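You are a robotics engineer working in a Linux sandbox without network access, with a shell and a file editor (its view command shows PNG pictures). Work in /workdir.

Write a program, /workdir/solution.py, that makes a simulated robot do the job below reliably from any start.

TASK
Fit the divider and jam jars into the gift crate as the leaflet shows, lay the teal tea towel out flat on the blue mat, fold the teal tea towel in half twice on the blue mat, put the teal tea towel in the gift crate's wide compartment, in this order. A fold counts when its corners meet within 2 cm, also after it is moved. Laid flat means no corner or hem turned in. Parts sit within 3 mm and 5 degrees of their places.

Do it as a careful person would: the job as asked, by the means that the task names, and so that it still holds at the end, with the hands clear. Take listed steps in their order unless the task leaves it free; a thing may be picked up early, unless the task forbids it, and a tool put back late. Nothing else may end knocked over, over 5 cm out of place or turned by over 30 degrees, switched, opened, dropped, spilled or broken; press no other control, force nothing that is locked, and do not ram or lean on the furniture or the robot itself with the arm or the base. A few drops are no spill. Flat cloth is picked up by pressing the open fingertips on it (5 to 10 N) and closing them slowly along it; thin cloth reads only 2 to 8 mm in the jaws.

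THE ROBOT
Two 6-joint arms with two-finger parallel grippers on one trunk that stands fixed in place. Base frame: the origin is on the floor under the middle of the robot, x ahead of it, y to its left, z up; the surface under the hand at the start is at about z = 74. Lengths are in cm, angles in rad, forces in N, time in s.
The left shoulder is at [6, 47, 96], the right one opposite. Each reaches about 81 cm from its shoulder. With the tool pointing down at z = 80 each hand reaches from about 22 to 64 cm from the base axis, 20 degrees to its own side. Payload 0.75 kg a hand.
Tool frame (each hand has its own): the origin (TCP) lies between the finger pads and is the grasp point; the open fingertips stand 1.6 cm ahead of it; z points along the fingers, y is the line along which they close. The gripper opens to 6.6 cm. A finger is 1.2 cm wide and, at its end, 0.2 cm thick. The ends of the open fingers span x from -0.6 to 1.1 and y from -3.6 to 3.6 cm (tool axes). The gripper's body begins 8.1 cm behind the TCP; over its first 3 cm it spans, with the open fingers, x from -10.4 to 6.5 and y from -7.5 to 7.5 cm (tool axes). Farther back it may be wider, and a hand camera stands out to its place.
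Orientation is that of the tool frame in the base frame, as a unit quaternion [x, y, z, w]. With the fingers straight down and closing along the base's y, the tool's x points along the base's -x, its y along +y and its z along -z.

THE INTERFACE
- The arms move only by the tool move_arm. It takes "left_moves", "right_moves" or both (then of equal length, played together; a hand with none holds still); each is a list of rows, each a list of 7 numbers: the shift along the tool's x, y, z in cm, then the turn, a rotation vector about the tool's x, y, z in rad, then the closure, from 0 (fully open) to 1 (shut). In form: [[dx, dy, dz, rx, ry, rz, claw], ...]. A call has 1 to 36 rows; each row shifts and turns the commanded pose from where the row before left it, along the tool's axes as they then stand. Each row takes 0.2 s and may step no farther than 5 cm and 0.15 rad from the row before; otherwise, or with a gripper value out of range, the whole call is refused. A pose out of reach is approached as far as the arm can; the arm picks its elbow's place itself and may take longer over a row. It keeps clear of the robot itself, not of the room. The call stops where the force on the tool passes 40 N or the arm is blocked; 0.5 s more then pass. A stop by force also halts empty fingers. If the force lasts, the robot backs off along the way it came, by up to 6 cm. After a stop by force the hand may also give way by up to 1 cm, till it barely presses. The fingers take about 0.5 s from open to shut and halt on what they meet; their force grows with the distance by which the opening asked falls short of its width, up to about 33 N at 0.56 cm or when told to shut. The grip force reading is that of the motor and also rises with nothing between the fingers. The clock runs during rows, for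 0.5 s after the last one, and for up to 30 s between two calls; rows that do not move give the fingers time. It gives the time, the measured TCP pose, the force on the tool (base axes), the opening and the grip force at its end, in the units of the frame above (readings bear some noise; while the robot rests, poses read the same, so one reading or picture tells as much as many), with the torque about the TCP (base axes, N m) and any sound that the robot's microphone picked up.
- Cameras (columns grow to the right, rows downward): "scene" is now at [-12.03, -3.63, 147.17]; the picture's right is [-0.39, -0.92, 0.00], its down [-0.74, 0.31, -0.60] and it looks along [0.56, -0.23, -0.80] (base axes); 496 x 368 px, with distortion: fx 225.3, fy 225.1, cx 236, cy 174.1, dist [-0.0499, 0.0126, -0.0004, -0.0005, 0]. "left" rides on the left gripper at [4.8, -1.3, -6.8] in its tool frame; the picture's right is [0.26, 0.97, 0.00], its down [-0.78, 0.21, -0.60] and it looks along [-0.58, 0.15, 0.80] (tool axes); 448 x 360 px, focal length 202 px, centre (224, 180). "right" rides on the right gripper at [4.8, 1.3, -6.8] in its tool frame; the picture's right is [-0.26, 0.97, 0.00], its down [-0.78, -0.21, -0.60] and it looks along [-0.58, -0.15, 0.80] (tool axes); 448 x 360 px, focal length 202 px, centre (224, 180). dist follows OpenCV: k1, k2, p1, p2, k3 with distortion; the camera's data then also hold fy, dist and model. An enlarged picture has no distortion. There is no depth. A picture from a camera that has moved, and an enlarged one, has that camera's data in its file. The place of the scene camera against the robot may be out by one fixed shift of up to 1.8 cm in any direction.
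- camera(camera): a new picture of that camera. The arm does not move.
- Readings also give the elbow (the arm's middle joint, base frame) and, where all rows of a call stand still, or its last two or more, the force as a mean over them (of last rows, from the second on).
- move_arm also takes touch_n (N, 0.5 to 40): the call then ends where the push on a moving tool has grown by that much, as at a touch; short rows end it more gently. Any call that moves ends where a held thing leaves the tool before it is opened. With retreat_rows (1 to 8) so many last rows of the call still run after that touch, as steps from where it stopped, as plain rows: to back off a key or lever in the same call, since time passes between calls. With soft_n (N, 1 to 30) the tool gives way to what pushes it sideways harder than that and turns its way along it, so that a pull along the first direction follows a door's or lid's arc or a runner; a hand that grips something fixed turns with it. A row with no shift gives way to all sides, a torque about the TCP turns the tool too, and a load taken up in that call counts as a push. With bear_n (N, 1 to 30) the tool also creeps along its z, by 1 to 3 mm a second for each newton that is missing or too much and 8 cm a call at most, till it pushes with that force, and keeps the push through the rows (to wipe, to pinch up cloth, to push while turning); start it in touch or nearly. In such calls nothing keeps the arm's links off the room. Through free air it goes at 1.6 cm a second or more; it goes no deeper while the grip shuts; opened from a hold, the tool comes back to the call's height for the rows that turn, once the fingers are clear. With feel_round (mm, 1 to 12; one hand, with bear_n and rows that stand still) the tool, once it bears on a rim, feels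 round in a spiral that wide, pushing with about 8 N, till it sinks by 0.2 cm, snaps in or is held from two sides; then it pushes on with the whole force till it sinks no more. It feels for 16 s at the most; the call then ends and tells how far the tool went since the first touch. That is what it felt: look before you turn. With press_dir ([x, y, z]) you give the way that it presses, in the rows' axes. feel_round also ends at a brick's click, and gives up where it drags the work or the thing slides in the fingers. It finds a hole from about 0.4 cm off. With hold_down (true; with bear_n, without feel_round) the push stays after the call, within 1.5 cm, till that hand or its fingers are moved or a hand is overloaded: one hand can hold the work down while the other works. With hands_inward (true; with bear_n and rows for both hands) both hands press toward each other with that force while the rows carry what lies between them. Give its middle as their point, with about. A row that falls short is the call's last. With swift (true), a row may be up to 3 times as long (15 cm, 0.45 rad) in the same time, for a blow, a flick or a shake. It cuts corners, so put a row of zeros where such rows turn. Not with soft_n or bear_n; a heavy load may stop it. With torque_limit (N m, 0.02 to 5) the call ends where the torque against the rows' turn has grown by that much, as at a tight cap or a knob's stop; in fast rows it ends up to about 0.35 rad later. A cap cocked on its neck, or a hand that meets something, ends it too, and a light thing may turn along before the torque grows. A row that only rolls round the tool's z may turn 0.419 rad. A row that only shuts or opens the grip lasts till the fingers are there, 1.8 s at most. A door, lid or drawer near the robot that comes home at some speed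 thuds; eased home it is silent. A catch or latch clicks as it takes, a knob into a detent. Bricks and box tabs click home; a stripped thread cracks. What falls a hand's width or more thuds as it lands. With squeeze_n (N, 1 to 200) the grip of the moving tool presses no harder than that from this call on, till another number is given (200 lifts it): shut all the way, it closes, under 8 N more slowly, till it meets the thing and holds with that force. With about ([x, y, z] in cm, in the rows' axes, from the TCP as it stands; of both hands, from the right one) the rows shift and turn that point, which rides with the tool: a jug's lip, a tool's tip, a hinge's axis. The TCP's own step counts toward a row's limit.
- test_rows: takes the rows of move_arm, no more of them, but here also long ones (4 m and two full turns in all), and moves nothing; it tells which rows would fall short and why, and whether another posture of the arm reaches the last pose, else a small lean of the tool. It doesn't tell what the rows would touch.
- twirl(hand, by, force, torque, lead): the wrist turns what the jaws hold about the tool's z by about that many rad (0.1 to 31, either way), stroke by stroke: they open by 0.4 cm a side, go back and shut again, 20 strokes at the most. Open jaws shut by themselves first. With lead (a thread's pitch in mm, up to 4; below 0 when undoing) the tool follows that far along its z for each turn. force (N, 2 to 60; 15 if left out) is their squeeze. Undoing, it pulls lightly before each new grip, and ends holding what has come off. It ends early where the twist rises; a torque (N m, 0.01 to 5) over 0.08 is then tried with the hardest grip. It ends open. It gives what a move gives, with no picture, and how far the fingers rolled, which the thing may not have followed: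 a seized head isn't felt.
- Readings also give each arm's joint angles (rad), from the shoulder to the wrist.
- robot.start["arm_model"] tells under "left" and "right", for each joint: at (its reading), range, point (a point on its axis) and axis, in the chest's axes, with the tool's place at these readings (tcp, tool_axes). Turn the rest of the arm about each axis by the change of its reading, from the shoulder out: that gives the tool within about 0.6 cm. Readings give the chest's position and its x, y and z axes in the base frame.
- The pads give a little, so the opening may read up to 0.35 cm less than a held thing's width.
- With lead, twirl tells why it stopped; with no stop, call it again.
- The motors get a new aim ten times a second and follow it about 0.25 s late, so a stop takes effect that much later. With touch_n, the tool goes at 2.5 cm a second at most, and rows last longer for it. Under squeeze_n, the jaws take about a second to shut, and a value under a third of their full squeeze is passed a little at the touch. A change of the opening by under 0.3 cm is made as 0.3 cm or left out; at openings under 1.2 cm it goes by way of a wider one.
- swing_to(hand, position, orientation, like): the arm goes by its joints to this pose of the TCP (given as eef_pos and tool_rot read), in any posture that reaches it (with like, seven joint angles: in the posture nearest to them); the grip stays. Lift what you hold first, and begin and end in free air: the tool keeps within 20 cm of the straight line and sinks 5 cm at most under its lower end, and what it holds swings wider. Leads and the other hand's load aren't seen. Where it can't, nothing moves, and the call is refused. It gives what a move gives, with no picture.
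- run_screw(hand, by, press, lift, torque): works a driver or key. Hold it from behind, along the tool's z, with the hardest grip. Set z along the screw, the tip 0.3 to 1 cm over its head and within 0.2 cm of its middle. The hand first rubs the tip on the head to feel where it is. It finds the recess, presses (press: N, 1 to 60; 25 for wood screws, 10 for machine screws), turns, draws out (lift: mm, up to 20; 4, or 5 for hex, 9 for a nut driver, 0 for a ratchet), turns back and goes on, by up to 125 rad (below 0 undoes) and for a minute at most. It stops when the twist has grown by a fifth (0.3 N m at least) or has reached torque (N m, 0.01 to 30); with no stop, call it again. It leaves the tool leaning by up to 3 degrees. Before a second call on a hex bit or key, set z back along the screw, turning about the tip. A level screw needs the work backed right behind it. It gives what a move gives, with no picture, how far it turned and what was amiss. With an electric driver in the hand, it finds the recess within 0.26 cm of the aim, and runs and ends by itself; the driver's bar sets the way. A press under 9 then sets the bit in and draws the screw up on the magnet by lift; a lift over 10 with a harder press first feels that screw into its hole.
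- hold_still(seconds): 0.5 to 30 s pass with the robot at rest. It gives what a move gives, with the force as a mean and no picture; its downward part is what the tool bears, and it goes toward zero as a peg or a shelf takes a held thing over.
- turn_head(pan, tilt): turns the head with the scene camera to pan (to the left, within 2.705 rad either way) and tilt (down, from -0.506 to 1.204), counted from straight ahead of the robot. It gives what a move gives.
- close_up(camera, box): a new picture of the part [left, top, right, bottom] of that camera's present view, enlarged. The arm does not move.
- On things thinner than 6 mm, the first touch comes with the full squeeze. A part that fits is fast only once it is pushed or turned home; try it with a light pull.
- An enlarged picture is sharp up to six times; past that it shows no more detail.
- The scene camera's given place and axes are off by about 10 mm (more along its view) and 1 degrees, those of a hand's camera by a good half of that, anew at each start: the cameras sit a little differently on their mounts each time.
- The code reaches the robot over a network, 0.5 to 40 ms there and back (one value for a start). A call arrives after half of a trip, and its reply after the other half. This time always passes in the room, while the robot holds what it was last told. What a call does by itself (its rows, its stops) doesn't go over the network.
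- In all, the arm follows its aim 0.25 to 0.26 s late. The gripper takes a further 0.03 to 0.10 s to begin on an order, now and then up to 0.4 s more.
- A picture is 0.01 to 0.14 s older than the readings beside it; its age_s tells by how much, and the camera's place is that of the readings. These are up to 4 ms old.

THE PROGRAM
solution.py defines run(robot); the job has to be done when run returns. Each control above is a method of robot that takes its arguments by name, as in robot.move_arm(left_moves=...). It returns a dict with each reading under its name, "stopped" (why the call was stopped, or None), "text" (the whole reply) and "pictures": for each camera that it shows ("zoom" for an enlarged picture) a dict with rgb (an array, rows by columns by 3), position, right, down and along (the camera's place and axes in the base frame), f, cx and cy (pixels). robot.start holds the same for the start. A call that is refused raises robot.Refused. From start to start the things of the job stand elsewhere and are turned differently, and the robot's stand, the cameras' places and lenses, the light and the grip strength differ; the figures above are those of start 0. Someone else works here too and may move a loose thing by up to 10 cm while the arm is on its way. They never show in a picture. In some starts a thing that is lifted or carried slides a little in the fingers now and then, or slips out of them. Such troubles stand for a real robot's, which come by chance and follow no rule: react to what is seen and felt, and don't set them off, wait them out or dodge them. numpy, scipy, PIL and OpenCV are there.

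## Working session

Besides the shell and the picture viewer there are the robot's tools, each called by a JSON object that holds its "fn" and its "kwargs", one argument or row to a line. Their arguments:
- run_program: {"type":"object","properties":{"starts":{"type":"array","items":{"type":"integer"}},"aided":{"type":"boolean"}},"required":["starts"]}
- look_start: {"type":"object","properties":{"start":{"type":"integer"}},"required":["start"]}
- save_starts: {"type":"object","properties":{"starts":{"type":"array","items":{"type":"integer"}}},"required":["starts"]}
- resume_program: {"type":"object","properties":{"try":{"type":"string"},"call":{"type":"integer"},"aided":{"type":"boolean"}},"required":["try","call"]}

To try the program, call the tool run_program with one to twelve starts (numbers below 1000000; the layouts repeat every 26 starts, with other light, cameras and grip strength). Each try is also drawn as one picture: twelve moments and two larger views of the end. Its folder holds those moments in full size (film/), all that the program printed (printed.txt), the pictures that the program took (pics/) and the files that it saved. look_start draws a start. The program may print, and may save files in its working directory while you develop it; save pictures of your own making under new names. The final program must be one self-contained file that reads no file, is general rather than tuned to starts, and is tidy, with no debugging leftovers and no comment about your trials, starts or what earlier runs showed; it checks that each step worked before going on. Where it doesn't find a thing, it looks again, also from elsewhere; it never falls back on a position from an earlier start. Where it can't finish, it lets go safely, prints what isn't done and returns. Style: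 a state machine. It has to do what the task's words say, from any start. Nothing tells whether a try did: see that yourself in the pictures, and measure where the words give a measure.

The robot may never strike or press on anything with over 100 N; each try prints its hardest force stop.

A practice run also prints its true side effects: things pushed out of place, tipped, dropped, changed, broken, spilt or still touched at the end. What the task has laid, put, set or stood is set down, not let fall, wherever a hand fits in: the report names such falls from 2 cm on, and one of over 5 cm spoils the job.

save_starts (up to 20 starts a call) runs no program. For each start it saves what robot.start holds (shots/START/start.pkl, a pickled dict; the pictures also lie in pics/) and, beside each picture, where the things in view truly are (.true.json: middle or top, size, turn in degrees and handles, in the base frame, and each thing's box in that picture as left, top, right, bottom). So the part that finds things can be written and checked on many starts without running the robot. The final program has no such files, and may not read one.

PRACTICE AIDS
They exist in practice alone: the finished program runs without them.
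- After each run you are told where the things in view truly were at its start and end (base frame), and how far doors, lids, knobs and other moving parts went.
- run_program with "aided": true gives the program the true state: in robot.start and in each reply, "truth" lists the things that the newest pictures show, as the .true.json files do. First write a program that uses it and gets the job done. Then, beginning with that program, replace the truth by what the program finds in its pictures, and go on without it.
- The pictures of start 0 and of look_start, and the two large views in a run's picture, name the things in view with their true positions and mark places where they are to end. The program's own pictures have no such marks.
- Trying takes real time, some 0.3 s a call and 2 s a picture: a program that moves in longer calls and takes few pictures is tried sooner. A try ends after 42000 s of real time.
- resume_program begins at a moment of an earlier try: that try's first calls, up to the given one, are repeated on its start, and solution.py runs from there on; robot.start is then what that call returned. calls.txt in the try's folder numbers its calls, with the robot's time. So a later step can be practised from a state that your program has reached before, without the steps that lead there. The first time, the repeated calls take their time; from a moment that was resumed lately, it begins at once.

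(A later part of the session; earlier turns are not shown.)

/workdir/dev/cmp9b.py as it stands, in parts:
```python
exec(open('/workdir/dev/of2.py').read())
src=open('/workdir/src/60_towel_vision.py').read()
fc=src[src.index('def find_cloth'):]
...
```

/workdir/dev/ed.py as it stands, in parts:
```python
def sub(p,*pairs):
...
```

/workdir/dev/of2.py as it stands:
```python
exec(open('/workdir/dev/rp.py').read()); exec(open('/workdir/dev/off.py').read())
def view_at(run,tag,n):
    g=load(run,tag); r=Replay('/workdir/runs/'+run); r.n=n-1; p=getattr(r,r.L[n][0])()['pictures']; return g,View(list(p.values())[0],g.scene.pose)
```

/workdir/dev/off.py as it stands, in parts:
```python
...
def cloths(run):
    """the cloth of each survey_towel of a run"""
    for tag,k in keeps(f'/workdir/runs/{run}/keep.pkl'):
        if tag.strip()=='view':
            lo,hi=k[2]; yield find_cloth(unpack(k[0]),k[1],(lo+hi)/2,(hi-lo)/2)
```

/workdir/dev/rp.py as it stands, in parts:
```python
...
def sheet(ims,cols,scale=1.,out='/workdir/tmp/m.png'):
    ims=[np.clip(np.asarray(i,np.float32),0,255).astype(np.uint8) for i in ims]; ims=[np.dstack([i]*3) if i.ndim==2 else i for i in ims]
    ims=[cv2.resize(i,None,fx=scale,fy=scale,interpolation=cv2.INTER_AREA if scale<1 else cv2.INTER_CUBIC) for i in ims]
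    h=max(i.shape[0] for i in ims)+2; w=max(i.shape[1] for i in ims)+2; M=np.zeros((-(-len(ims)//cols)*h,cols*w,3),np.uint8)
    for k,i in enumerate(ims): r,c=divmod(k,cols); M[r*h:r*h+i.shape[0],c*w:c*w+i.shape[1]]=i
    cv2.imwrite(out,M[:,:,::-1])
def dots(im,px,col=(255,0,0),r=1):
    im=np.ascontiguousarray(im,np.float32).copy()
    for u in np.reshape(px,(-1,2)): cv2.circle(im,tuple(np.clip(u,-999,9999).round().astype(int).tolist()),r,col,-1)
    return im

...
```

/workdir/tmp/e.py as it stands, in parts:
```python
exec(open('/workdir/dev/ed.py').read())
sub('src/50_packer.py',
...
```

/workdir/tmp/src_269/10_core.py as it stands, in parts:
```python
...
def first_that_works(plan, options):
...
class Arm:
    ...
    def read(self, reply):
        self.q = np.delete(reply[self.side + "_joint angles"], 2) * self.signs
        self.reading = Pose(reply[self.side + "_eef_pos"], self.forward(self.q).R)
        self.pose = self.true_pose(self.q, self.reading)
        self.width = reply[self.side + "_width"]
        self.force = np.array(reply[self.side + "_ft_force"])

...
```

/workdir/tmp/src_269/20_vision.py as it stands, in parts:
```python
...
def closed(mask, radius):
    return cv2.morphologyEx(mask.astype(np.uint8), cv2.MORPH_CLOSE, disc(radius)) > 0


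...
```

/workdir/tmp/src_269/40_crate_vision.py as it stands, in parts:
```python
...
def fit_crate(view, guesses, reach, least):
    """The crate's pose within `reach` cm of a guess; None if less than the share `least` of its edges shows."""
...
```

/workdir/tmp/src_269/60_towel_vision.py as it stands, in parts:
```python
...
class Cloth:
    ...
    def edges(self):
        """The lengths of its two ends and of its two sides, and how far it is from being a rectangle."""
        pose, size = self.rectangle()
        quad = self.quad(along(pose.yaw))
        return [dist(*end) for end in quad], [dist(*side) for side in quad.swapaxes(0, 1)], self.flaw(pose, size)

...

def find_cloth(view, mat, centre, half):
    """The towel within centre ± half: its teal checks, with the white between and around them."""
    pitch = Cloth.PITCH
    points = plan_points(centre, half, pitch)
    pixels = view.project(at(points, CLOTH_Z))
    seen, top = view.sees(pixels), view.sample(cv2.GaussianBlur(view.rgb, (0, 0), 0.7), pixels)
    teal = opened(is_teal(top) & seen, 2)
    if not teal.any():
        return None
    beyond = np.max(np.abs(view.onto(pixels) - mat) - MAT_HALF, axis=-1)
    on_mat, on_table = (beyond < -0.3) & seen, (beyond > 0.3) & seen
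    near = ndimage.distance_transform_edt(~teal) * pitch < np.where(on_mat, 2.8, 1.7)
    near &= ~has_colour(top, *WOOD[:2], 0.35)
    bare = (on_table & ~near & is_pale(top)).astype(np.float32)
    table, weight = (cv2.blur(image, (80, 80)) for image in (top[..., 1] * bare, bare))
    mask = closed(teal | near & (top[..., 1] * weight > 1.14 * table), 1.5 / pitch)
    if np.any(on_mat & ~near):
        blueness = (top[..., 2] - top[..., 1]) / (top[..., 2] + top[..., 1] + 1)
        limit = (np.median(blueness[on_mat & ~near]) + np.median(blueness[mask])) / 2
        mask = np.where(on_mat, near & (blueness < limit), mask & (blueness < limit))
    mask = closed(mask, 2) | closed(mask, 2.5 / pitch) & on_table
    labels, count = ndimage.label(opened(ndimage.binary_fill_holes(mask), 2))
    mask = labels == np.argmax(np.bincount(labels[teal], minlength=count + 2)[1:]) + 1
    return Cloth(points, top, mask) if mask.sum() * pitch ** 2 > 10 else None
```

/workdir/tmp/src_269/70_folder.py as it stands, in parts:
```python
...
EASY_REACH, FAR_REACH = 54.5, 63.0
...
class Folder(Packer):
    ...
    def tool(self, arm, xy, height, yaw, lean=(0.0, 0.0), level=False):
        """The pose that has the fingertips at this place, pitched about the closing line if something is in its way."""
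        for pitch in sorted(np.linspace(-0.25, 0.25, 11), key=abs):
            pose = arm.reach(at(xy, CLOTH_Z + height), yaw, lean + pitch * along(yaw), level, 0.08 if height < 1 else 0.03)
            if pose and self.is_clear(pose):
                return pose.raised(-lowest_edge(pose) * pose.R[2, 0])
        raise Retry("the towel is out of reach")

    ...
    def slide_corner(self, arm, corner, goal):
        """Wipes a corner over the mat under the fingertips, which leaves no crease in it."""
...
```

View /workdir/tmp/m.png

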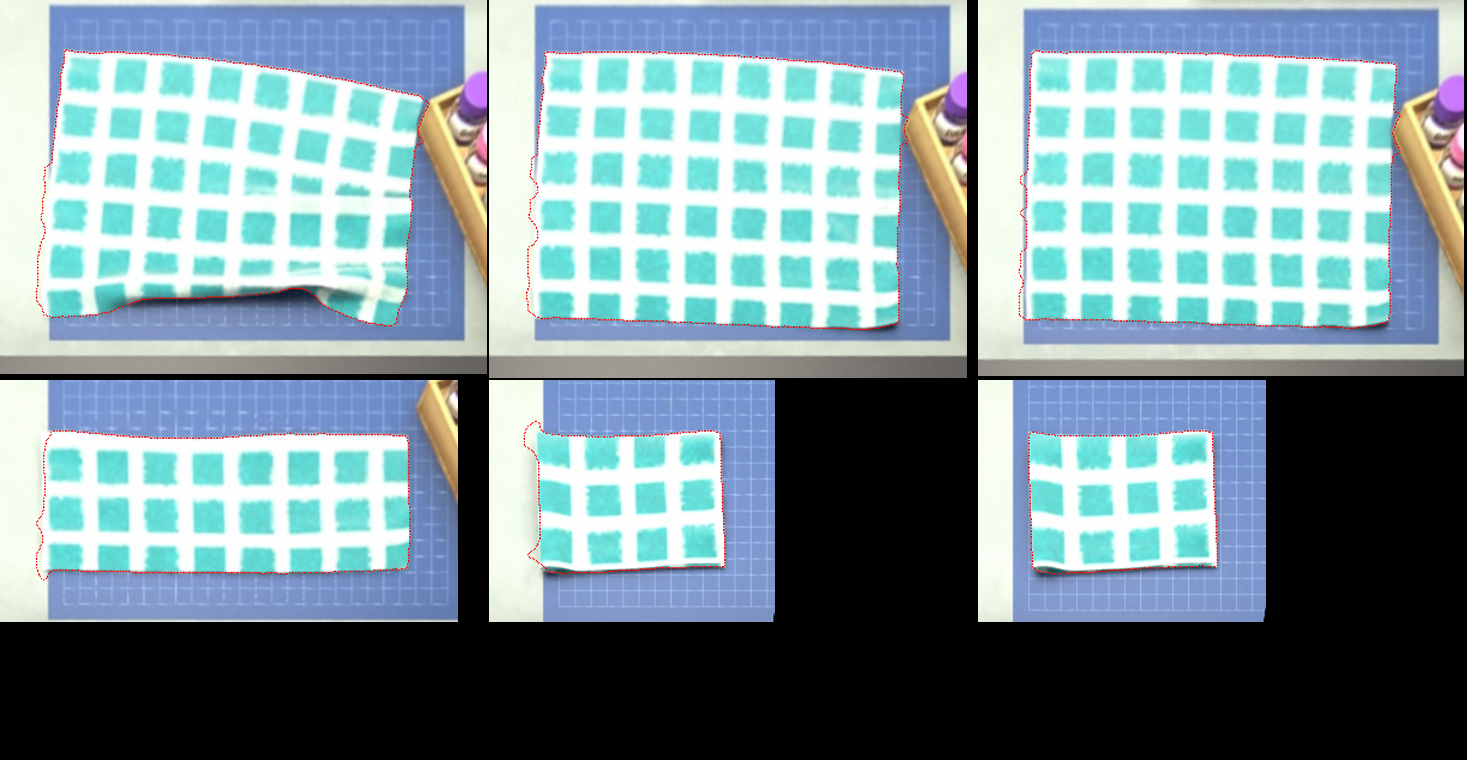

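```bash
cd /workdir && cat > dev/cmp9.py <<'E'
exec(open('/workdir/dev/of2.py').read())
src=open('/workdir/tmp/src_269/60_towel_vision.py').read()
fc=src[src.index('def find_cloth'):]
src=open('/workdir/src/60_towel_vision.py').read()
new=src[src.index('def find_cloth'):]
assert new!=fc
for pat in sys.argv[2:]:
  for run in sorted(glob.glob('/workdir/runs/'+pat)):
    run=os.path.basename(run)
    if not os.path.exists(f'/workdir/runs/{run}/keep.pkl'): continue
    exec(fc); a=[c.edges() for c in cloths(run) if c]
    exec(new); b=[c.edges() for c in cloths(run) if c]
    for i,(x,y) in enumerate(zip(a,b)):
        x=np.r_[x[0],x[1],x[2]];y=np.r_[y[0],y[1],y[2]]
        if np.abs(x-y).max()>float(sys.argv[1]) and x[4]<3.5: print(run,i,x.round(1),'->',y.round(1))
E
python3 - <<'E'
exec(open('/workdir/dev/ed.py').read())
sub('src/60_towel_vision.py',
("""    table, weight = (cv2.blur(image, (80, 80)) for image in (top[..., 1] * bare, bare))
    mask = closed(teal | near & (top[..., 1] * weight > 1.14 * table), 1.5 / pitch)
""","""    whiteness = top.min(axis=-1)
    table = cv2.blur(whiteness * bare, (80, 80)) / np.maximum(cv2.blur(bare, (80, 80)), 1e-6)
    white = (table > 0) & (whiteness > table + np.clip((255 - table) / 2, 4, 0.14 * table))
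    mask = closed(teal | near & white, 1.5 / pitch)
"""))
E
time python3 dev/cmp9.py .3 '269_*' '263_*' '25[0-9]_*' '24[0-9]_*'
```

```text
269_start4003 2 [33.2 33.3 44.6 45.   0.8] -> [33.2 32.5 44.6 46.   1. ]
269_start4003 3 [16.6 14.6 44.7 44.4  2.6] -> [16.8 15.9 45.5 45.2  0.7]
269_start4003 4 [33.  33.1 43.8 43.9  0.5] -> [33.  33.2 45.2 44.6  0.5]
269_start4003 5 [16.8 14.5 44.6 44.6  2.8] -> [16.8 15.6 45.6 45.6  0.9]
269_start4003 13 [16.3 17.  44.4 44.4  0.6] -> [16.3 16.8 44.4 45.5  0.6]
263_start80 2 [32.9 33.2 45.3 44.9  1.3] -> [32.1 33.2 46.3 44.9  1.3]
263_start85 3 [32.9 33.3 45.4 44.6  0.8] -> [33.  33.3 45.4 44.6  1.2]
263_start85 4 [16.7 17.1 45.9 45.5  0.4] -> [16.8 17.1 45.7 45.6  0.8]
263_start87 2 [32.7 33.2 44.7 45.1  1. ] -> [32.7 33.4 44.7 44.6  1. ]
249_start54 2 [33.  33.  45.3 44.9  1.1] -> [32.6 33.  46.2 44.8  1.1]
249_start59 2 [33.  33.2 45.5 44.8  1.6] -> [32.7 33.3 46.1 44.7  1.5]
249_start59 3 [33.3 33.3 45.4 45.5  1.2] -> [32.8 33.3 46.  45.5  1.1]
249_start62 2 [33.2 32.8 45.1 44.7  0.9] -> [33.2 33.1 45.1 44.2  0.9]
real	0m35.530s
user	0m33.581s
sys	0m1.885s
```

```bash
cd /workdir && cat > dev/cmp9b.py <<'E'
exec(open('/workdir/dev/of2.py').read())
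src=open('/workdir/tmp/src_269/60_towel_vision.py').read()
fc=src[src.index('def find_cloth'):]
src=open('/workdir/src/60_towel_vision.py').read()
new=src[src.index('def find_cloth'):]
ims=[]
for code in (fc,new):
  exec(code)
  for a in sys.argv[1:]:
    run,i=a.split(':'); c=list(cloths(run))[int(i)]
    px=lambda p:((np.array(p)[...,:2]-c.points[0,0])/.15)[...,::-1]
    im=dots(c.top,px(c.outline),(255,0,0),0)
    ims.append(np.ascontiguousarray(im[::-1,::-1][:,:130]))
sheet(ims,len(sys.argv)-1,1.5)
E
python3 dev/cmp9b.py 269_start4003:2 263_start80:2 263_start85:3 263_start85:4 263_start87:2 249_start54:2 249_start59:2 249_start62:2
```

```text
(no output)
```

View /workdir/tmp/m.png

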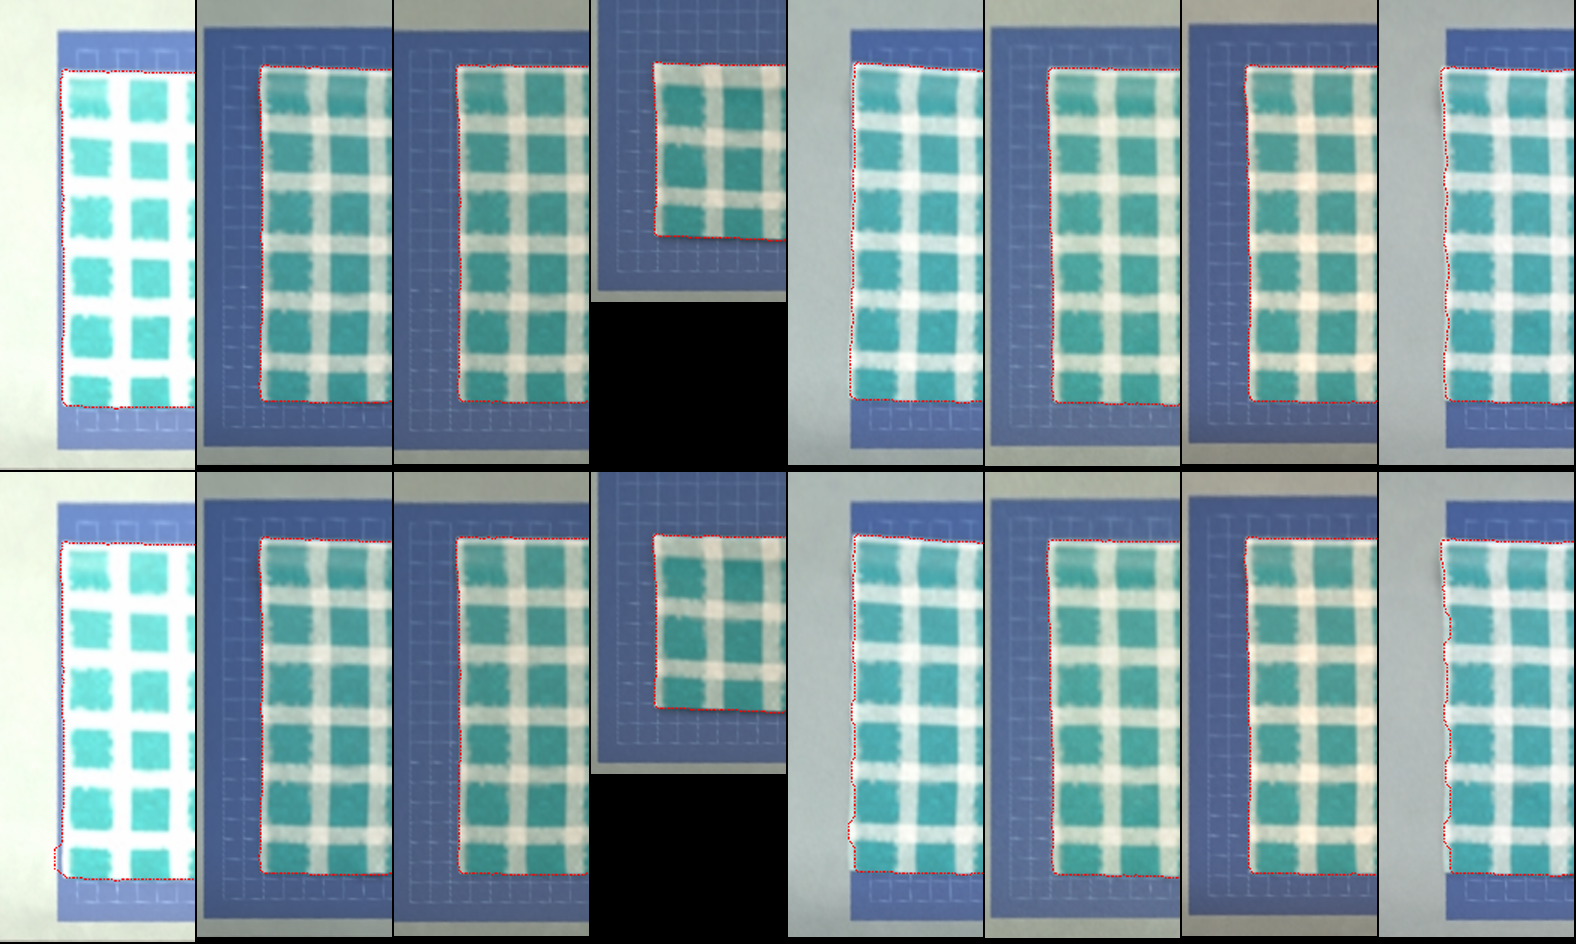

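```bash
cd /workdir && cp tmp/src_269/60_towel_vision.py src/ && python3 - <<'E'
exec(open('/workdir/dev/ed.py').read())
sub('src/60_towel_vision.py',
("""    table, weight = (cv2.blur(image, (80, 80)) for image in (top[..., 1] * bare, bare))
    mask = closed(teal | near & (top[..., 1] * weight > 1.14 * table), 1.5 / pitch)
""","""    glare = top.min(axis=-1) > 252
    table, table_glare, weight = (cv2.blur(image * bare, (80, 80)) for image in (top[..., 1], glare, 1))
    white = (top[..., 1] * weight > 1.14 * table) | glare & (table_glare < 0.02 * weight)
    mask = closed(teal | near & white, 1.5 / pitch)
"""))
E
time python3 dev/cmp9.py .15 '269_*' '263_*' '25[0-9]_*' '24[0-9]_*' '23[0-9]_*'; python3 dev/cmp9b.py 269_start4003:{2,3,4,5,11,12,13,14}
```

```text
269_start4003 3 [16.6 14.6 44.7 44.4  2.6] -> [16.6 14.4 44.7 45.   2.6]
269_start4003 4 [33.  33.1 43.8 43.9  0.5] -> [33.  32.8 45.  44.6  0.5]
269_start4003 5 [16.8 14.5 44.6 44.6  2.8] -> [16.8 14.2 44.6 45.5  2.8]
269_start4003 11 [31.1 33.  44.8 44.9  1.1] -> [31.1 32.7 44.8 45.2  1. ]
269_start4003 13 [16.3 17.  44.4 44.4  0.6] -> [16.3 16.8 44.4 45.2  0.6]
real	0m40.695s
user	0m38.389s
sys	0m2.790s
```

View /workdir/tmp/m.png

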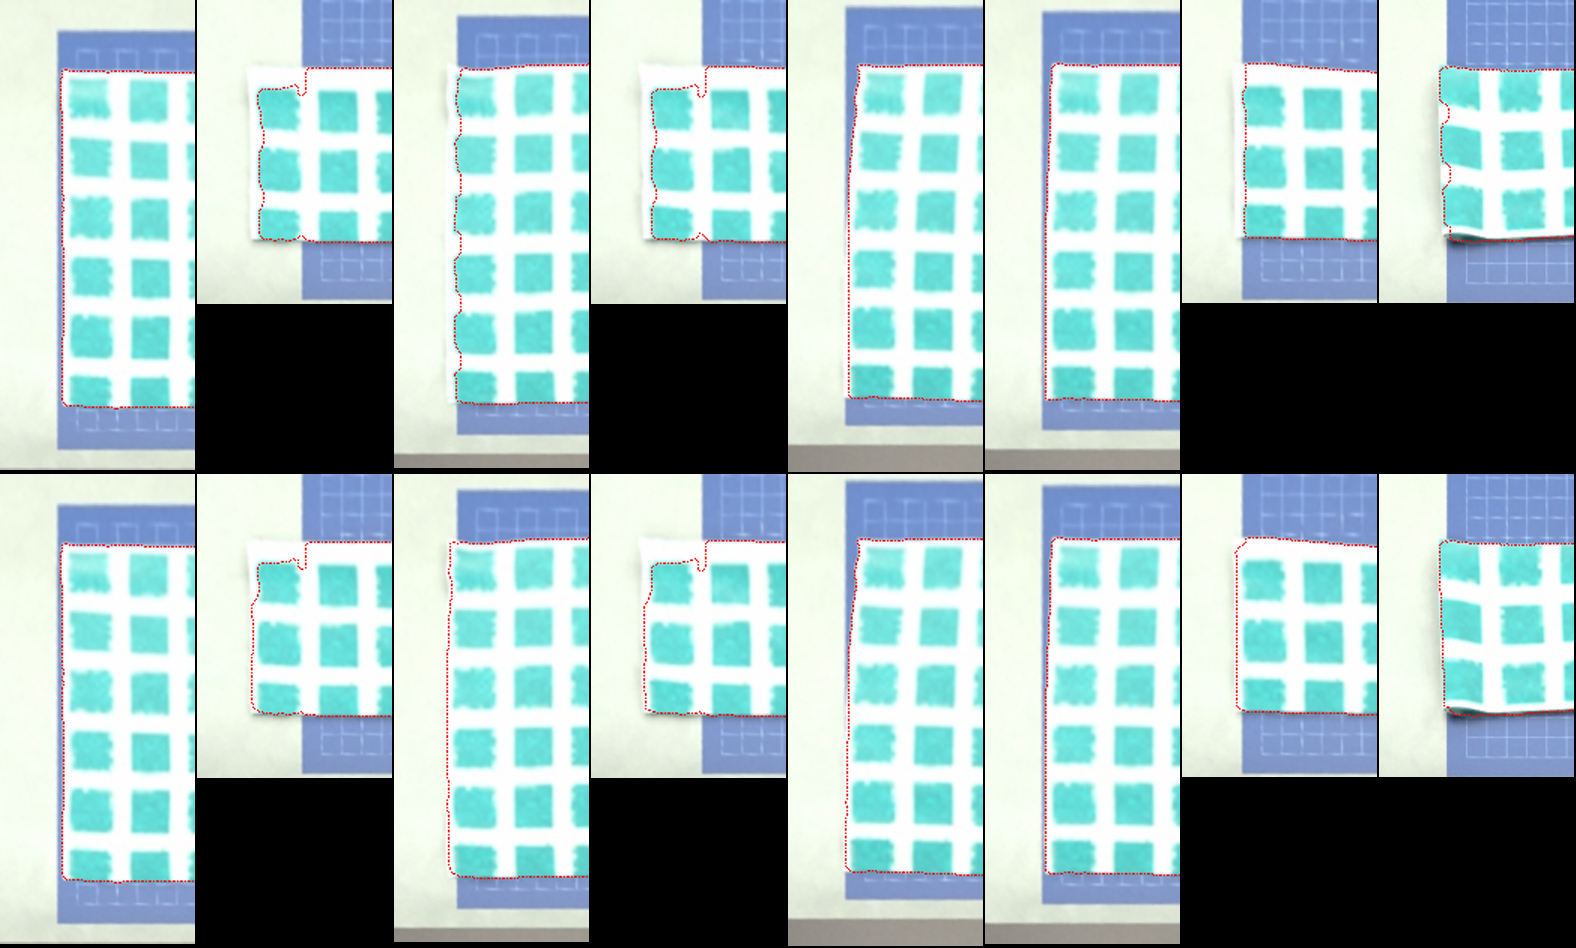

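```bash
cd /workdir && sed -i 's/table_glare < 0.02 \* weight/table_glare < 0.2 * weight/' src/60_towel_vision.py && python3 dev/cmp9.py .15 '269_*' '263_*' '25[0-9]_*' '24[0-9]_*'; grep -n "def crate_in" -A14 src/50_packer.py; grep -n "\.force\b" src/*.py dev/tw.py; bash dev/final.sh; awk 'length>130{print FILENAME": "FNR": "$0}' solution.py
```

```text
269_start4003 3 [16.6 14.6 44.7 44.4  2.6] -> [16.6 15.8 45.4 45.1  0.6]
269_start4003 4 [33.  33.1 43.8 43.9  0.5] -> [33.  32.8 45.  44.6  0.5]
269_start4003 5 [16.8 14.5 44.6 44.6  2.8] -> [16.8 15.6 45.5 45.4  0.6]
269_start4003 11 [31.1 33.  44.8 44.9  1.1] -> [31.1 32.7 44.8 45.2  1. ]
269_start4003 13 [16.3 17.  44.4 44.4  0.6] -> [16.3 16.8 44.4 45.2  0.6]
88:    def crate_in(self, view, least):
89-        for lid in self.lids.values():
90-            view.hide((self.crate @ lid)(JAR_BODY))
91-        if self.divider:
92-            view.hide((self.crate @ self.divider)(DIVIDER_BODY))
93-        crate = fit_crate(view, [self.crate], 0.8, least)
94-        dbg('crate', '%.2f' % fit_crate.share, crate and self.crate.inv()(crate.p), keep=fit_crate.share < 0.7 and (view, self.crate))  # DBG
95-        return crate
96-
97-    def sight_crate(self, view, least=0.6):
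98-        """Corrects the crate's pose from a picture; one from the hand makes it right for the arm's present posture."""
99-        crate = self.crate_in(view, least)
100-        self.crate = crate or self.crate
101-        return crate is not None
102-
src/10_core.py:181:        self.force = np.array(reply[self.side + "_ft_force"])
src/50_packer.py:225:        dbg('sweep', extra, self.carried([0, 0, -4.8]) - [SLOT_X, 0, 0], self.right.force)  # DBG
src/50_packer.py:479:            dbg('PIV left', left.width, left.force, right.force)  # DBG
2393 solution.py
solution.py: 731: # ---------------------------------------------------------------- the crate, in its own frame: x leads from rack to wide compartment
solution.py: 1826:             return first_that_works(lambda yaw: [self.tool(arm, xy, 0, yaw, level=True) for xy in np.linspace(spot, spot + shift, count)],
solution.py: 2040:                 return self.slide_corner(self.left, first, np.array([x, shoulder[1] + np.sqrt(EASY_REACH ** 2 - (x - shoulder[0]) ** 2)]))
```

```bash
cd /workdir && sed -n 172,186p src/10_core.py; grep -n "force" src/10_core.py | head; python3 - <<'E'
exec(open('/workdir/dev/ed.py').read())
sub('src/50_packer.py',
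(("        crate = fit_crate(view, [self.crate], 0.8, least)\n","\n    def sight_crate"),"        return fit_crate(view, [self.crate], 0.8, least)\n"))
sub('src/10_core.py',("""        self.force = np.array(reply[self.side + "_ft_force"])\n""","""        self.force = np.array(reply[self.side + "_ft_force"])  # DBG\n"""))
sub('src/40_crate_vision.py',("the crate, in its own frame: x leads from rack to wide compartment\n","the crate\n\n# In the crate's own frame x leads from the rack of jars to the wide compartment."))
sub('src/70_folder.py',
("""            return first_that_works(lambda yaw: [self.tool(arm, xy, 0, yaw, level=True) for xy in np.linspace(spot, spot + shift, count)],
""","""            path = np.linspace(spot, spot + shift, count)
            return first_that_works(lambda yaw: [self.tool(arm, xy, 0, yaw, level=True) for xy in path],
"""),
("""                return self.slide_corner(self.left, first, np.array([x, shoulder[1] + np.sqrt(EASY_REACH ** 2 - (x - shoulder[0]) ** 2)]))
""","""                y = shoulder[1] + np.sqrt(EASY_REACH ** 2 - (x - shoulder[0]) ** 2)
                return self.slide_corner(self.left, first, np.array([x, y]))
"""))
E
bash dev/final.sh; head -20 src/40_crate_vision.py; awk 'length>125{print FILENAME": "FNR": "length}' solution.py | wc -l; python3 -m pyflakes solution.py 2>&1 | head; head -40 solution.py
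```

```text
    def true_pose(self, q, reading):
        """Where the tool is at these motor readings, once the joints' offsets are allowed for."""
        return self.forward(q + self.offsets).shifted(reading.p - self.forward(q).p + self.base)

    def read(self, reply):
        self.q = np.delete(reply[self.side + "_joint angles"], 2) * self.signs
        self.reading = Pose(reply[self.side + "_eef_pos"], self.forward(self.q).R)
        self.pose = self.true_pose(self.q, self.reading)
        self.width = reply[self.side + "_width"]
        self.force = np.array(reply[self.side + "_ft_force"])

    @property
    def tip(self):
        return self.pose([0.0, 0.0, FINGERTIP])

181:        self.force = np.array(reply[self.side + "_ft_force"])
334:    def press(self, arm, force, shifts, openings, **options):
335:        """Bears down with this force while the tool passes through the shifts and the fingers through the openings."""
338:        return self.send({arm: rows}, bear_n=force, press_dir=(start.R.T @ -UP).tolist(), **options)
2394 solution.py


# ---------------------------------------------------------------- edge models

class Edges:
    """Points on a thing's edges, each with its tangent, the way to its inner side and the colour that side gains."""

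    def __init__(self, parts, channels=lambda rgb: rgb):
        self.points, self.tangents, self.normals, self.colours = (np.concatenate(c) for c in zip(*parts))
        self.channels = channels

    @staticmethod
    def line(a, b, normal, colour, count=45):
        return (np.linspace(a, b, count), *(np.tile(v, (count, 1)) for v in (unit(np.subtract(b, a)), normal, colour)))

    @staticmethod
    def arc(centre, radius, outward, colour, angles=np.arange(0, 2 * np.pi, np.pi / 12)):
        spokes = at(along(angles).T, 0)
        return centre + radius * spokes, np.cross(UP, spokes), outward * spokes, np.tile(colour, (len(angles), 1))

13
python3.13: No module named pyflakes
import itertools
import re

import cv2
import numpy as np
from scipy import ndimage
from scipy.optimize import least_squares, linear_sum_assignment, minimize
from scipy.spatial.transform import Rotation

TABLE_Z = 74.0
UP = np.array([0.0, 0.0, 1.0])


class Retry(Exception):
    """A step did not work; the state machine decides what to try next."""


def first_that_works(plan, options):
    for option in options[:-1]:
        try:
            return plan(option)
        except Retry:
            pass
    return plan(options[-1])


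# ---------------------------------------------------------------- geometry

def unit(v):
    v = np.asarray(v, float)
    return v / (np.linalg.norm(v, axis=-1, keepdims=True) + 1e-12)


def dist(a, b):
    return float(np.linalg.norm(np.subtract(a, b)))


def wrap(angle):
    return (angle + np.pi) % (2 * np.pi) - np.pi
```

```bash
cd /workdir && sed -n 40,520p solution.py
```

```text
def heading(v):
    return float(np.arctan2(v[1], v[0]))


def along(angle):
    return np.array([np.cos(angle), np.sin(angle)])


def across(v):
    return np.array([-v[1], v[0]])


def at(xy, z):
    xy = np.asarray(xy, float)[..., :2]
    return np.concatenate([xy, np.broadcast_to(z, xy.shape[:-1])[..., None]], axis=-1)


def turn(rotvec):
    return Rotation.from_rotvec(rotvec).as_matrix()


def rotvec_of(matrix):
    return Rotation.from_matrix(matrix).as_rotvec()


def rot_y(angle):
    c, s = np.cos(angle), np.sin(angle)
    return np.array([[c, 0, s], [0, 1, 0], [-s, 0, c]])


def rot_z(angle):
    c, s = np.cos(angle), np.sin(angle)
    return np.array([[c, -s, 0], [s, c, 0], [0, 0, 1]])


def pointing_down(yaw, lean=(0.0, 0.0)):
    """Tool axes with the hand camera facing `yaw`; the fingertips lean toward the vector `lean` by its length."""
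    return turn([lean[1], -lean[0], 0.0]) @ rot_z(yaw) @ np.diag([-1.0, 1.0, -1.0])


class Pose:
    """A rigid frame: origin p and axes R (columns)."""

    def __init__(self, p=(0.0, 0.0, 0.0), R=np.eye(3)):
        self.p, self.R = np.array(p, float), np.array(R, float)

    def __matmul__(self, other):
        return Pose(self.p + self.R @ other.p, self.R @ other.R)

    def __call__(self, points):
        return np.asarray(points, float) @ self.R.T + self.p

    def inv(self):
        return Pose(-self.R.T @ self.p, self.R.T)

    def shifted(self, by):
        return Pose(self.p + by, self.R)

    def raised(self, height):
        return self.shifted(height * UP)

    def nudged(self, x):
        """This frame turned by x[:3] and shifted by x[3:], both in its own axes."""
        return self @ Pose(x[3:], turn(x[:3]))

    def offset_from(self, other):
        d = other.inv() @ self
        return np.r_[rotvec_of(d.R), d.p]

    @property
    def yaw(self):
        return heading(self.R[:, 0])

    @property
    def tilt(self):
        return float(np.arccos(np.clip(self.R[2, 2], -1, 1)))


# ---------------------------------------------------------------- arms

UPPER_ARM = np.array([5.955, 0.0, 30.0])
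FOREARM, HAND_LENGTH = 30.0, 19.97
FINGERTIP = 1.5
FULL_OPENING = 6.6
JOINT_LOW = np.array([-2.9, -1.7, 0.50, -2.0, 0.15, -3.0])
JOINT_HIGH = np.array([2.9, 1.18, 3.0, 2.0, 2.14, 3.0])
JOINT_FRICTION = np.array([0.0025, 0.019, 0.007, 0.0025, 0.004, 0.0035])
JOINT_SAG = np.array([0.0, -0.025, -0.005, 0.0, 0.0, 0.0])
MAX_LEAN = 0.7
MAX_ROWS = 36


class Arm:
    """Kinematics and state of one arm. Its joints trail the command by sag and friction, which it learns and leads."""

    def __init__(self, side, start):
        self.side = side
        model = start["arm_model"][side]
        self.shoulder = np.add(start["chest position"], model["point"][1])
        mirror = np.sign(model["axis"][0][2])
        self.signs = np.array([mirror, 1, 1, mirror, 1, mirror])
        self.claw, self.adrift = 0.0, False
        self.offsets, self.base, self.mount = np.zeros(6), np.zeros(3), None
        self.read(start)
        self.goal = self.command = self.reading
        self.way, self.lag = np.zeros(6), np.c_[JOINT_SAG, JOINT_FRICTION]
        self.doubt = np.array([np.diag([0.01, 0.3 * f]) ** 2 for f in JOINT_FRICTION])

    def forward(self, q):
        upper = rot_z(q[0]) @ rot_y(q[1])
        fore = upper @ rot_y(q[2])
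        R = fore @ rot_z(q[3]) @ rot_y(q[4]) @ rot_z(q[5])
        return Pose(self.shoulder + self.base + upper @ UPPER_ARM + FOREARM * fore[:, 2] + HAND_LENGTH * R[:, 2], R)

    def inverse(self, pose):
        w = pose.p - HAND_LENGTH * pose.R[:, 2] - self.shoulder - self.base
        upper, crank = np.linalg.norm(UPPER_ARM), np.arctan2(UPPER_ARM[0], UPPER_ARM[2])
        bend = np.arccos(np.clip((w @ w - upper ** 2 - FOREARM ** 2) / (2 * upper * FOREARM), -1, 1))
        lift = np.arctan2(np.hypot(w[0], w[1]), w[2]) - np.arctan2(FOREARM * np.sin(bend),
                                                                   upper + FOREARM * np.cos(bend))
        q = [heading(w), lift - crank, bend + crank]
        m = (rot_z(q[0]) @ rot_y(q[1] + q[2])).T @ pose.R
        return np.array(q + [np.arctan2(m[1, 2], m[0, 2]), np.arccos(np.clip(m[2, 2], -1, 1)),
                             np.arctan2(m[2, 1], -m[2, 0])])

    def margin(self, pose):
        """How far (rad) the nearest joint stays from its end at this pose; below zero it is out of reach."""
        q = self.inverse(pose) - self.offsets
        return float(np.minimum(q - JOINT_LOW, JOINT_HIGH - q).min())

    def true_pose(self, q, reading):
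        """Where the tool is at these motor readings, once the joints' offsets are allowed for."""
        return self.forward(q + self.offsets).shifted(reading.p - self.forward(q).p + self.base)

    def read(self, reply):
        self.q = np.delete(reply[self.side + "_joint angles"], 2) * self.signs
        self.reading = Pose(reply[self.side + "_eef_pos"], self.forward(self.q).R)
        self.pose = self.true_pose(self.q, self.reading)
        self.width = reply[self.side + "_width"]

    @property
    def tip(self):
        return self.pose([0.0, 0.0, FINGERTIP])

    @property
    def yaw(self):
        return heading(-self.pose.R[:, 0])

    def reach(self, tip, yaw, lean=(0.0, 0.0), level=False, margin=0.03):
        """The pose with the fingertips at `tip`, leaning outward as far as the reach needs (None if it is too far).

        With `level` it leans only about the closing line, so that both fingertips stay at one height."""
        way = unit(np.subtract(tip, self.shoulder)[:2])
        if level:
            way = along(yaw) * np.sign(along(yaw) @ way)
        for more in np.arange(0.0, MAX_LEAN, 0.02):
            R = pointing_down(yaw, more * way + lean)
            pose = Pose(tip - FINGERTIP * R[:, 2], R)
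            if self.margin(pose) > margin and self.inverse(pose)[2] > np.interp(more, [0, 0.35, 0.6], [1.1, 1.0, 0.6]):
                return pose
        return None

    def within_reach(self, pose):
        """This pose or, if the arm cannot take it, one that leans differently about the fingertips."""
        return pose if self.margin(pose) > 0 else self.reach(pose(FINGERTIP * UP), heading(-pose.R[:, 0])) or pose

    def loads(self):
        """The factors on each joint's sag and friction at the goal; the shoulder's grow with the reach."""
        factors = np.c_[np.ones(6), self.way]
        extension = dist(self.goal([0, 0, -12])[:2], self.shoulder[:2]) / 50
        factors[1] *= [extension, 0.3 + 0.7 * extension]
        return factors

    def learn_lag(self):
        """After a move through free air: a Kalman update of each joint's sag and friction from what it fell short by."""
        h = self.loads()
        ph = np.einsum("jab,jb->ja", self.doubt, h)
        gain = ph / (np.sum(ph * h, axis=1) + 0.002 ** 2)[:, None]
        self.lag = self.lag + gain * (self.inverse(self.goal) - self.inverse(self.pose))[:, None]
        self.doubt = self.doubt - gain[:, :, None] * ph[:, None]

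    def line(self, a, b, count):
        """Poses on the straight line from a to b, turning the way the joints would."""
        qa, qb = self.inverse(a), self.inverse(b)
        return [Pose(a.p + t * (b.p - a.p), self.forward(qa + t * (qb - qa)).R)
                for t in np.arange(1, count + 1) / count]

    def steps(self, a, b, step):
        spin = np.abs(self.inverse(b) - self.inverse(a))
        angle = max(np.linalg.norm(rotvec_of(a.R.T @ b.R)), spin[5] - spin[0])
        return max(1, int(np.ceil(max(dist(a.p, b.p) / step, angle / min(0.11, 0.06 * step)))))

    def commands(self, poses):
        """The commands under which the tool passes through these poses."""
        commands, q = [], self.inverse(self.pose)
        self.doubt = self.doubt + np.diag([0.0015 + 0.0002 * dist(self.pose.p, poses[-1].p), 0.0]) ** 2
        for self.goal in poses:
            need = self.inverse(self.goal) - q
            self.way = np.where(np.abs(need) > 0.001, np.sign(need), self.way)
            q = q + need
            commands.append(self.forward(q - self.offsets + np.sum(self.lag * self.loads(), axis=1)).shifted(-self.base))
        return commands

    def rows(self, commands, claws):
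        """Gives (row, command after it) for each row that it takes to pass through these commands."""
        rows, here = [], self.command
        for there, claw in zip(commands, claws):
            x = there.offset_from(here)
            parts = int(max(np.linalg.norm(x[:3]) / 0.149, np.linalg.norm(x[3:]) / 4.95)) + 1
            for k in range(parts):
                row = [*turn(-x[:3] * k / parts) @ x[3:] / parts, *x[:3] / parts, claw]
                rows.append(([float(v) for v in row], here.nudged(x * (k + 1) / parts)))
            here = there
        return rows


def claw_for(opening):
    return float(np.clip(1 - opening / FULL_OPENING, 0, 1))


class Body:
    """The robot's two arms and head."""

    def __init__(self, robot):
        self.robot = robot
        self.left, self.right = Arm("left", robot.start), Arm("right", robot.start)
        self.arms = (self.left, self.right)
        self.reply = robot.start

    def note(self, reply):
        self.reply = reply
        for arm in self.arms:
            arm.read(reply)
        return reply

    def send(self, rows, **options):
        """Plays {arm: rows}; gives the reason if that was stopped."""
        count = max(len(r) for r in rows.values())
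        rows = {arm: r + [([0.0] * 6 + r[-1][0][6:], r[-1][1])] * (count - len(r)) for arm, r in rows.items()}
        done = 0
        while done < count:
            part = {arm: r[done:done + MAX_ROWS] for arm, r in rows.items()}
            reply = self.note(self.robot.move_arm(**{arm.side + "_moves": [row for row, _ in r]
                                                     for arm, r in part.items()}, **options))
            stopped, short = reply["stopped"], [arm for arm in rows if f"{arm.side} hand out of reach" in reply["text"]]
            row = re.search(r"row (\d+)", stopped or "")
            played = int(row.group(1)) if row else min(MAX_ROWS, count - done)
            for arm, r in part.items():
                before = r[played - 2][1] if played > 1 else arm.command
                arm.claw, arm.command = r[played - 1][0][6], r[played - 1][1]
                if stopped:
                    way = unit(arm.command.p - before.p)
                    arm.command = arm.command.shifted(way * (way @ (arm.reading.p - arm.command.p)))
            if short or stopped and "left the tool" not in stopped:
                for arm in rows:
                    arm.command, arm.adrift = arm.command if stopped else arm.commands([arm.pose])[0], True
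                return stopped or "a pose was out of reach"
            done += played
        return None

    def move(self, routes, step=3.5, opening=None, free=True, **options):
        """Takes each arm of {arm: [poses]} through its poses on straight lines, all in step. A `free` move is to
        meet nothing; any other gives the reason if it was stopped."""
        paths = {arm: [] for arm in routes}
        last = {arm: arm.pose for arm in routes}
        for goals in zip(*routes.values()):
            count = max(arm.steps(last[arm], goal, step) for arm, goal in zip(routes, goals))
            for arm, goal in zip(routes, goals):
                paths[arm] += arm.line(last[arm], goal, count)
                last[arm] = goal
        stopped = self.send({arm: arm.rows(arm.commands(path),
                                           itertools.repeat(arm.claw if opening is None else claw_for(opening)))
                             for arm, path in paths.items()}, **options)
        if free and stopped:
            raise Retry("a hand was held up on its way")
        for arm in routes:
            if free and not arm.adrift:
                arm.learn_lag()
        return stopped

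    def go(self, arm, *poses, **options):
        return self.move({arm: poses}, **options)

    def grip(self, arms, opening, count=1, wait=0, **options):
        """Brings the fingers to this opening over `count` rows."""
        claws = {arm: [*np.linspace(arm.claw, claw_for(opening), count + 1)[1:], *[claw_for(opening)] * wait]
                 for arm in arms}
        return self.send({arm: arm.rows([arm.command] * len(c), c) for arm, c in claws.items()}, **options)

    def press(self, arm, force, shifts, openings, **options):
        """Bears down with this force while the tool passes through the shifts and the fingers through the openings."""
        start = arm.command
        rows = arm.rows([start.shifted(shift) for shift in shifts], [claw_for(w) for w in openings])
        return self.send({arm: rows}, bear_n=force, press_dir=(start.R.T @ -UP).tolist(), **options)

    def jump(self, arm, goal):
        """Commands a nearby pose outright, so that the command is known again after a press or a stop."""
        command = arm.commands([goal])[0]
        try:
            self.note(self.robot.swing_to(hand=arm.side, position=command.p.tolist(),
                                          orientation=Rotation.from_matrix(command.R).as_quat().tolist()))
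        except self.robot.Refused:
            arm.command, arm.adrift = arm.commands([arm.pose])[0], True
            self.go(arm, goal, free=False)
        else:
            arm.command, arm.adrift = command, False
            arm.learn_lag()


# ---------------------------------------------------------------- pictures

class View:
    """A picture without distortion and the pose of the camera that took it (axes: right, down, along)."""

    def __init__(self, picture, pose=None):
        self.rgb = picture["rgb"].astype(np.float32)
        self.f, self.centre = picture["f"], np.array([picture["cx"], picture["cy"]], float)
        axes = np.array([picture["right"], picture["down"], picture["along"]], float).T
        self.given = Pose(picture["position"], Rotation.from_matrix(axes).as_matrix())
        self.pose = pose or self.given
        self.clear = np.ones(self.rgb.shape[:2], np.float32)

    def project(self, points, pose=None):
        p = (pose or self.pose).inv()(points)
        return self.centre + self.f * p[..., :2] / np.maximum(p[..., 2:], 0.1)

    def rays(self, pixels):
        """Directions in the camera's own axes."""
        p = (np.asarray(pixels, float) - self.centre) / self.f
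        return np.concatenate([p, np.ones_like(p[..., :1])], axis=-1)

    def onto(self, pixels, z=TABLE_Z, pose=None):
        """Where these pixels lie on the level plane at height z."""
        pose = pose or self.pose
        d = self.rays(pixels) @ pose.R.T
        return pose.p[:2] + d[..., :2] * (z - pose.p[2]) / np.minimum(d[..., 2:], -0.02)

    def sample(self, image, pixels):
        pixels = np.asarray(pixels, np.float32)
        flat = pixels.reshape(-1, pixels.shape[-2] if pixels.ndim > 2 else 1, 2)
        values = cv2.remap(image, flat[..., 0], flat[..., 1], cv2.INTER_LINEAR)
        return values.reshape(pixels.shape[:-1] + image.shape[2:])

    def hide(self, points):
        """Marks as hidden what the convex body with these corners covers."""
        depth = self.pose.inv()(points)[:, 2] - 0.5
        cuts = [a + (b - a) * da / (da - db) for a, da in zip(points, depth) for b, db in zip(points, depth) if da > 0 > db]
        if depth.max() > 0:
            corners = self.project(np.array([*points[depth > 0], *cuts]))
            cv2.fillConvexPoly(self.clear, cv2.convexHull(corners.astype(np.int32)), 0)

    def sees(self, pixels):
        return self.sample(self.clear, pixels) > 0.99


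def plan_points(centre, half, pitch):
    """The points of a raster that covers centre ± half; its first axis runs along x."""
    axes = [c + np.arange(-h, h + pitch / 2, pitch) for c, h in zip(centre, half)]
    return np.stack(np.meshgrid(*axes, indexing="ij"), axis=-1)


def disc(radius):
    return cv2.getStructuringElement(cv2.MORPH_ELLIPSE, (2 * int(radius) + 1,) * 2)


def opened(mask, radius):
    return cv2.morphologyEx(mask.astype(np.uint8), cv2.MORPH_OPEN, disc(radius)) > 0


def closed(mask, radius):
    return cv2.morphologyEx(mask.astype(np.uint8), cv2.MORPH_CLOSE, disc(radius)) > 0


# ---------------------------------------------------------------- the mat, whose grid calibrates cameras and arms

MAT_HALF = np.array([21.0, 26.0])
GRID = 2.0


def is_blue(rgb):
    r, g, b = np.moveaxis(cv2.GaussianBlur(rgb, (0, 0), 1.5), -1, 0)
    return (b - g > 0.13 * b) & (b > 60) & (g > 0.98 * r)


def is_pale(rgb):
    return (np.ptp(rgb, axis=-1) < 0.25 * rgb.max(axis=-1)) & (rgb[..., 1] > 90)


def find_mat(view):
    """The mat's middle: the place where its outline holds the most blue and the least bare table."""
    pitch = 0.5
    points = plan_points((45.0, 0.0), MAT_HALF + 25, pitch)
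    top = view.sample(view.rgb, view.project(at(points, TABLE_Z)))
    blue = is_blue(top)
    votes = blue.astype(np.float32) - opened(is_pale(top) & ~blue, 1.5 / pitch)
    score = cv2.boxFilter(votes, -1, tuple((2 * MAT_HALF[::-1] / pitch + 1).astype(int)),
                          borderType=cv2.BORDER_CONSTANT)
    return points[np.unravel_index(score.argmax(), score.shape)] if score.max() > 0.15 else None


def mat_cell(views, mat):
    """The shift by whole grid cells that puts the mat's outline where these views show it."""
    normals = np.repeat([[1, 0], [-1, 0], [0, 1], [0, -1]], 50, axis=0)
    outline = mat + MAT_HALF * (normals + np.abs(normals[:, ::-1]) * np.tile(np.linspace(-1, 1, 50), 4)[:, None])
    shifts = plan_points((0, 0), (4 * GRID,) * 2, GRID).reshape(-1, 2)
    score = np.zeros(len(shifts))
    for view in views:
        blue, pale = (mask.astype(np.float32) for mask in (is_blue(view.rgb), is_pale(view.rgb)))
        inner, outer = (view.project(at(outline + shifts[:, None] + d * normals, TABLE_Z)) for d in (-0.8, 0.8))
        score += np.sum(view.sample(blue, inner) * view.sample(pale, outer) - view.sample(blue, outer), axis=1)
    return shifts[score.argmax()]


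def grid_points(view, mat):
    """Pixels on the mat's lines, the axis (0 or 1) that each one fixes, and a pixel's size along that axis."""
    blue = ndimage.binary_erosion(closed(is_blue(view.rgb), 3), iterations=3)
    grey = view.rgb[..., 0] + view.rgb[..., 1]
    xx, xy, yy = (ndimage.gaussian_filter(grey, 1.1, order=o) for o in ((0, 2), (1, 1), (2, 0)))
    ridge = np.maximum(np.hypot((xx - yy) / 2, xy) - (xx + yy) / 2, 0) * blue
    line = blue & (ridge > np.percentile(ridge[blue], 85)) if blue.any() else blue
    angle = np.arctan2(*(cv2.GaussianBlur(t * ridge, (0, 0), 1.5)[line] for t in (-2 * xy, yy - xx))) / 2
    pixels, normal = np.argwhere(line)[:, ::-1].astype(float), along(angle).T
    points = view.onto(pixels)
    way = np.abs(unit(view.onto(pixels + across(normal.T).T) - points))
    axis = way.argmin(axis=1)
    size = np.abs(view.onto(pixels + normal) - points)[np.arange(len(axis)), axis]
    keep = (way.max(axis=1) > 0.92) & (size < 0.33) & np.all(np.abs(points - mat) < MAT_HALF + 1, axis=1)
    return pixels[keep][::2], axis[keep][::2], size[keep][::2]


def fit_grid(view, mat):
    """The camera's pose from the mat's lines, taken in the grid cell nearest to view.pose; None if they don't show."""
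    pixels, axis, size = grid_points(view, mat)
    if len(pixels) < 300:
        return None

    def off_line(pose, use):
        value = view.onto(pixels[use], pose=pose)[np.arange(use.sum()), axis[use]] - (mat + MAT_HALF)[axis[use]]
        return (value + GRID / 2) % GRID - GRID / 2

    points = view.onto(pixels)
    radius = max((np.linalg.norm(points - seed, axis=1) for seed in points[::20]), key=lambda r: (r < 4).sum())
    phase = [np.angle(np.exp(2j * np.pi / GRID * off_line(view.pose, (radius < 4) & (axis == k))).sum())
             for k in (0, 1)]
    start, x = view.pose.shifted(at(phase, 0) * -GRID / (2 * np.pi)), np.zeros(6)
    for reach in (4, 6, 9, 13, 19, 28, 70):
        use = radius < reach
        fit = least_squares(lambda x: np.r_[off_line(start.nudged(x), use) / np.hypot(size[use], 0.03),
                                            x[:3] / 0.02, x[3:] / 0.5], x, loss="cauchy", f_scale=1.5, max_nfev=12)
        x = fit.x
    if np.mean(np.abs(fit.fun) < 1.2) < 0.7:
        return None
    pose = start.nudged(x)
    return pose.shifted(at(GRID * np.round((view.pose.p - pose.p) / GRID), 0))


def fit_arm(arm, given_mount, shots):
    """Sets the arm's joint offsets, base shift and camera mount from (joints, reading, camera pose) of some views."""
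    spread = np.repeat([0.006, 0.04, 2.0, 0.008, 0.5], 3)

    def misfit(x):
        arm.offsets, arm.base, arm.mount = x[:6], x[6:9], given_mount.nudged(x[9:])
        errors = [seen.offset_from(arm.true_pose(q, reading) @ arm.mount) for q, reading, seen in shots]
        return np.r_[(np.array(errors) / np.repeat([0.002, 0.05], 3)).ravel(), x / spread]

    spread[0], spread[8] = 0.025, 0.15
    return np.median(np.abs(misfit(least_squares(misfit, np.zeros(15), loss="soft_l1", x_scale=spread).x)))


# ---------------------------------------------------------------- the robot with its cameras

FINGER = np.array([[-0.7, 0.0, 1.7], [1.0, 0.0, 1.7], [-0.7, 0.4, 1.7], [1.6, 0.0, -3], [1.6, 4.0, -3],
                   [-1.5, 0.0, -5.5], [-1.5, 1.0, -8], [-1.5, 6, -8], [1.6, 0.0, -5.5], [1.6, 5, -5.5]])
HAND_BODY = np.array([[x, side * y, z] for side in (-1, -0.5, 0, 0.5, 1) for x, y, z in (
    (-10.4, 4, -8.1), (-7, 4, -8.1), (-3, 7.5, -8.1), (3, 7.5, -8.1), (6.5, 2.5, -8.1), (5.5, 2.5, -6.0))])
TRUNK_FRONT, TRUNK_TOP = 18.3, 83.5
LEAFLET_FRONT = 65.0
```

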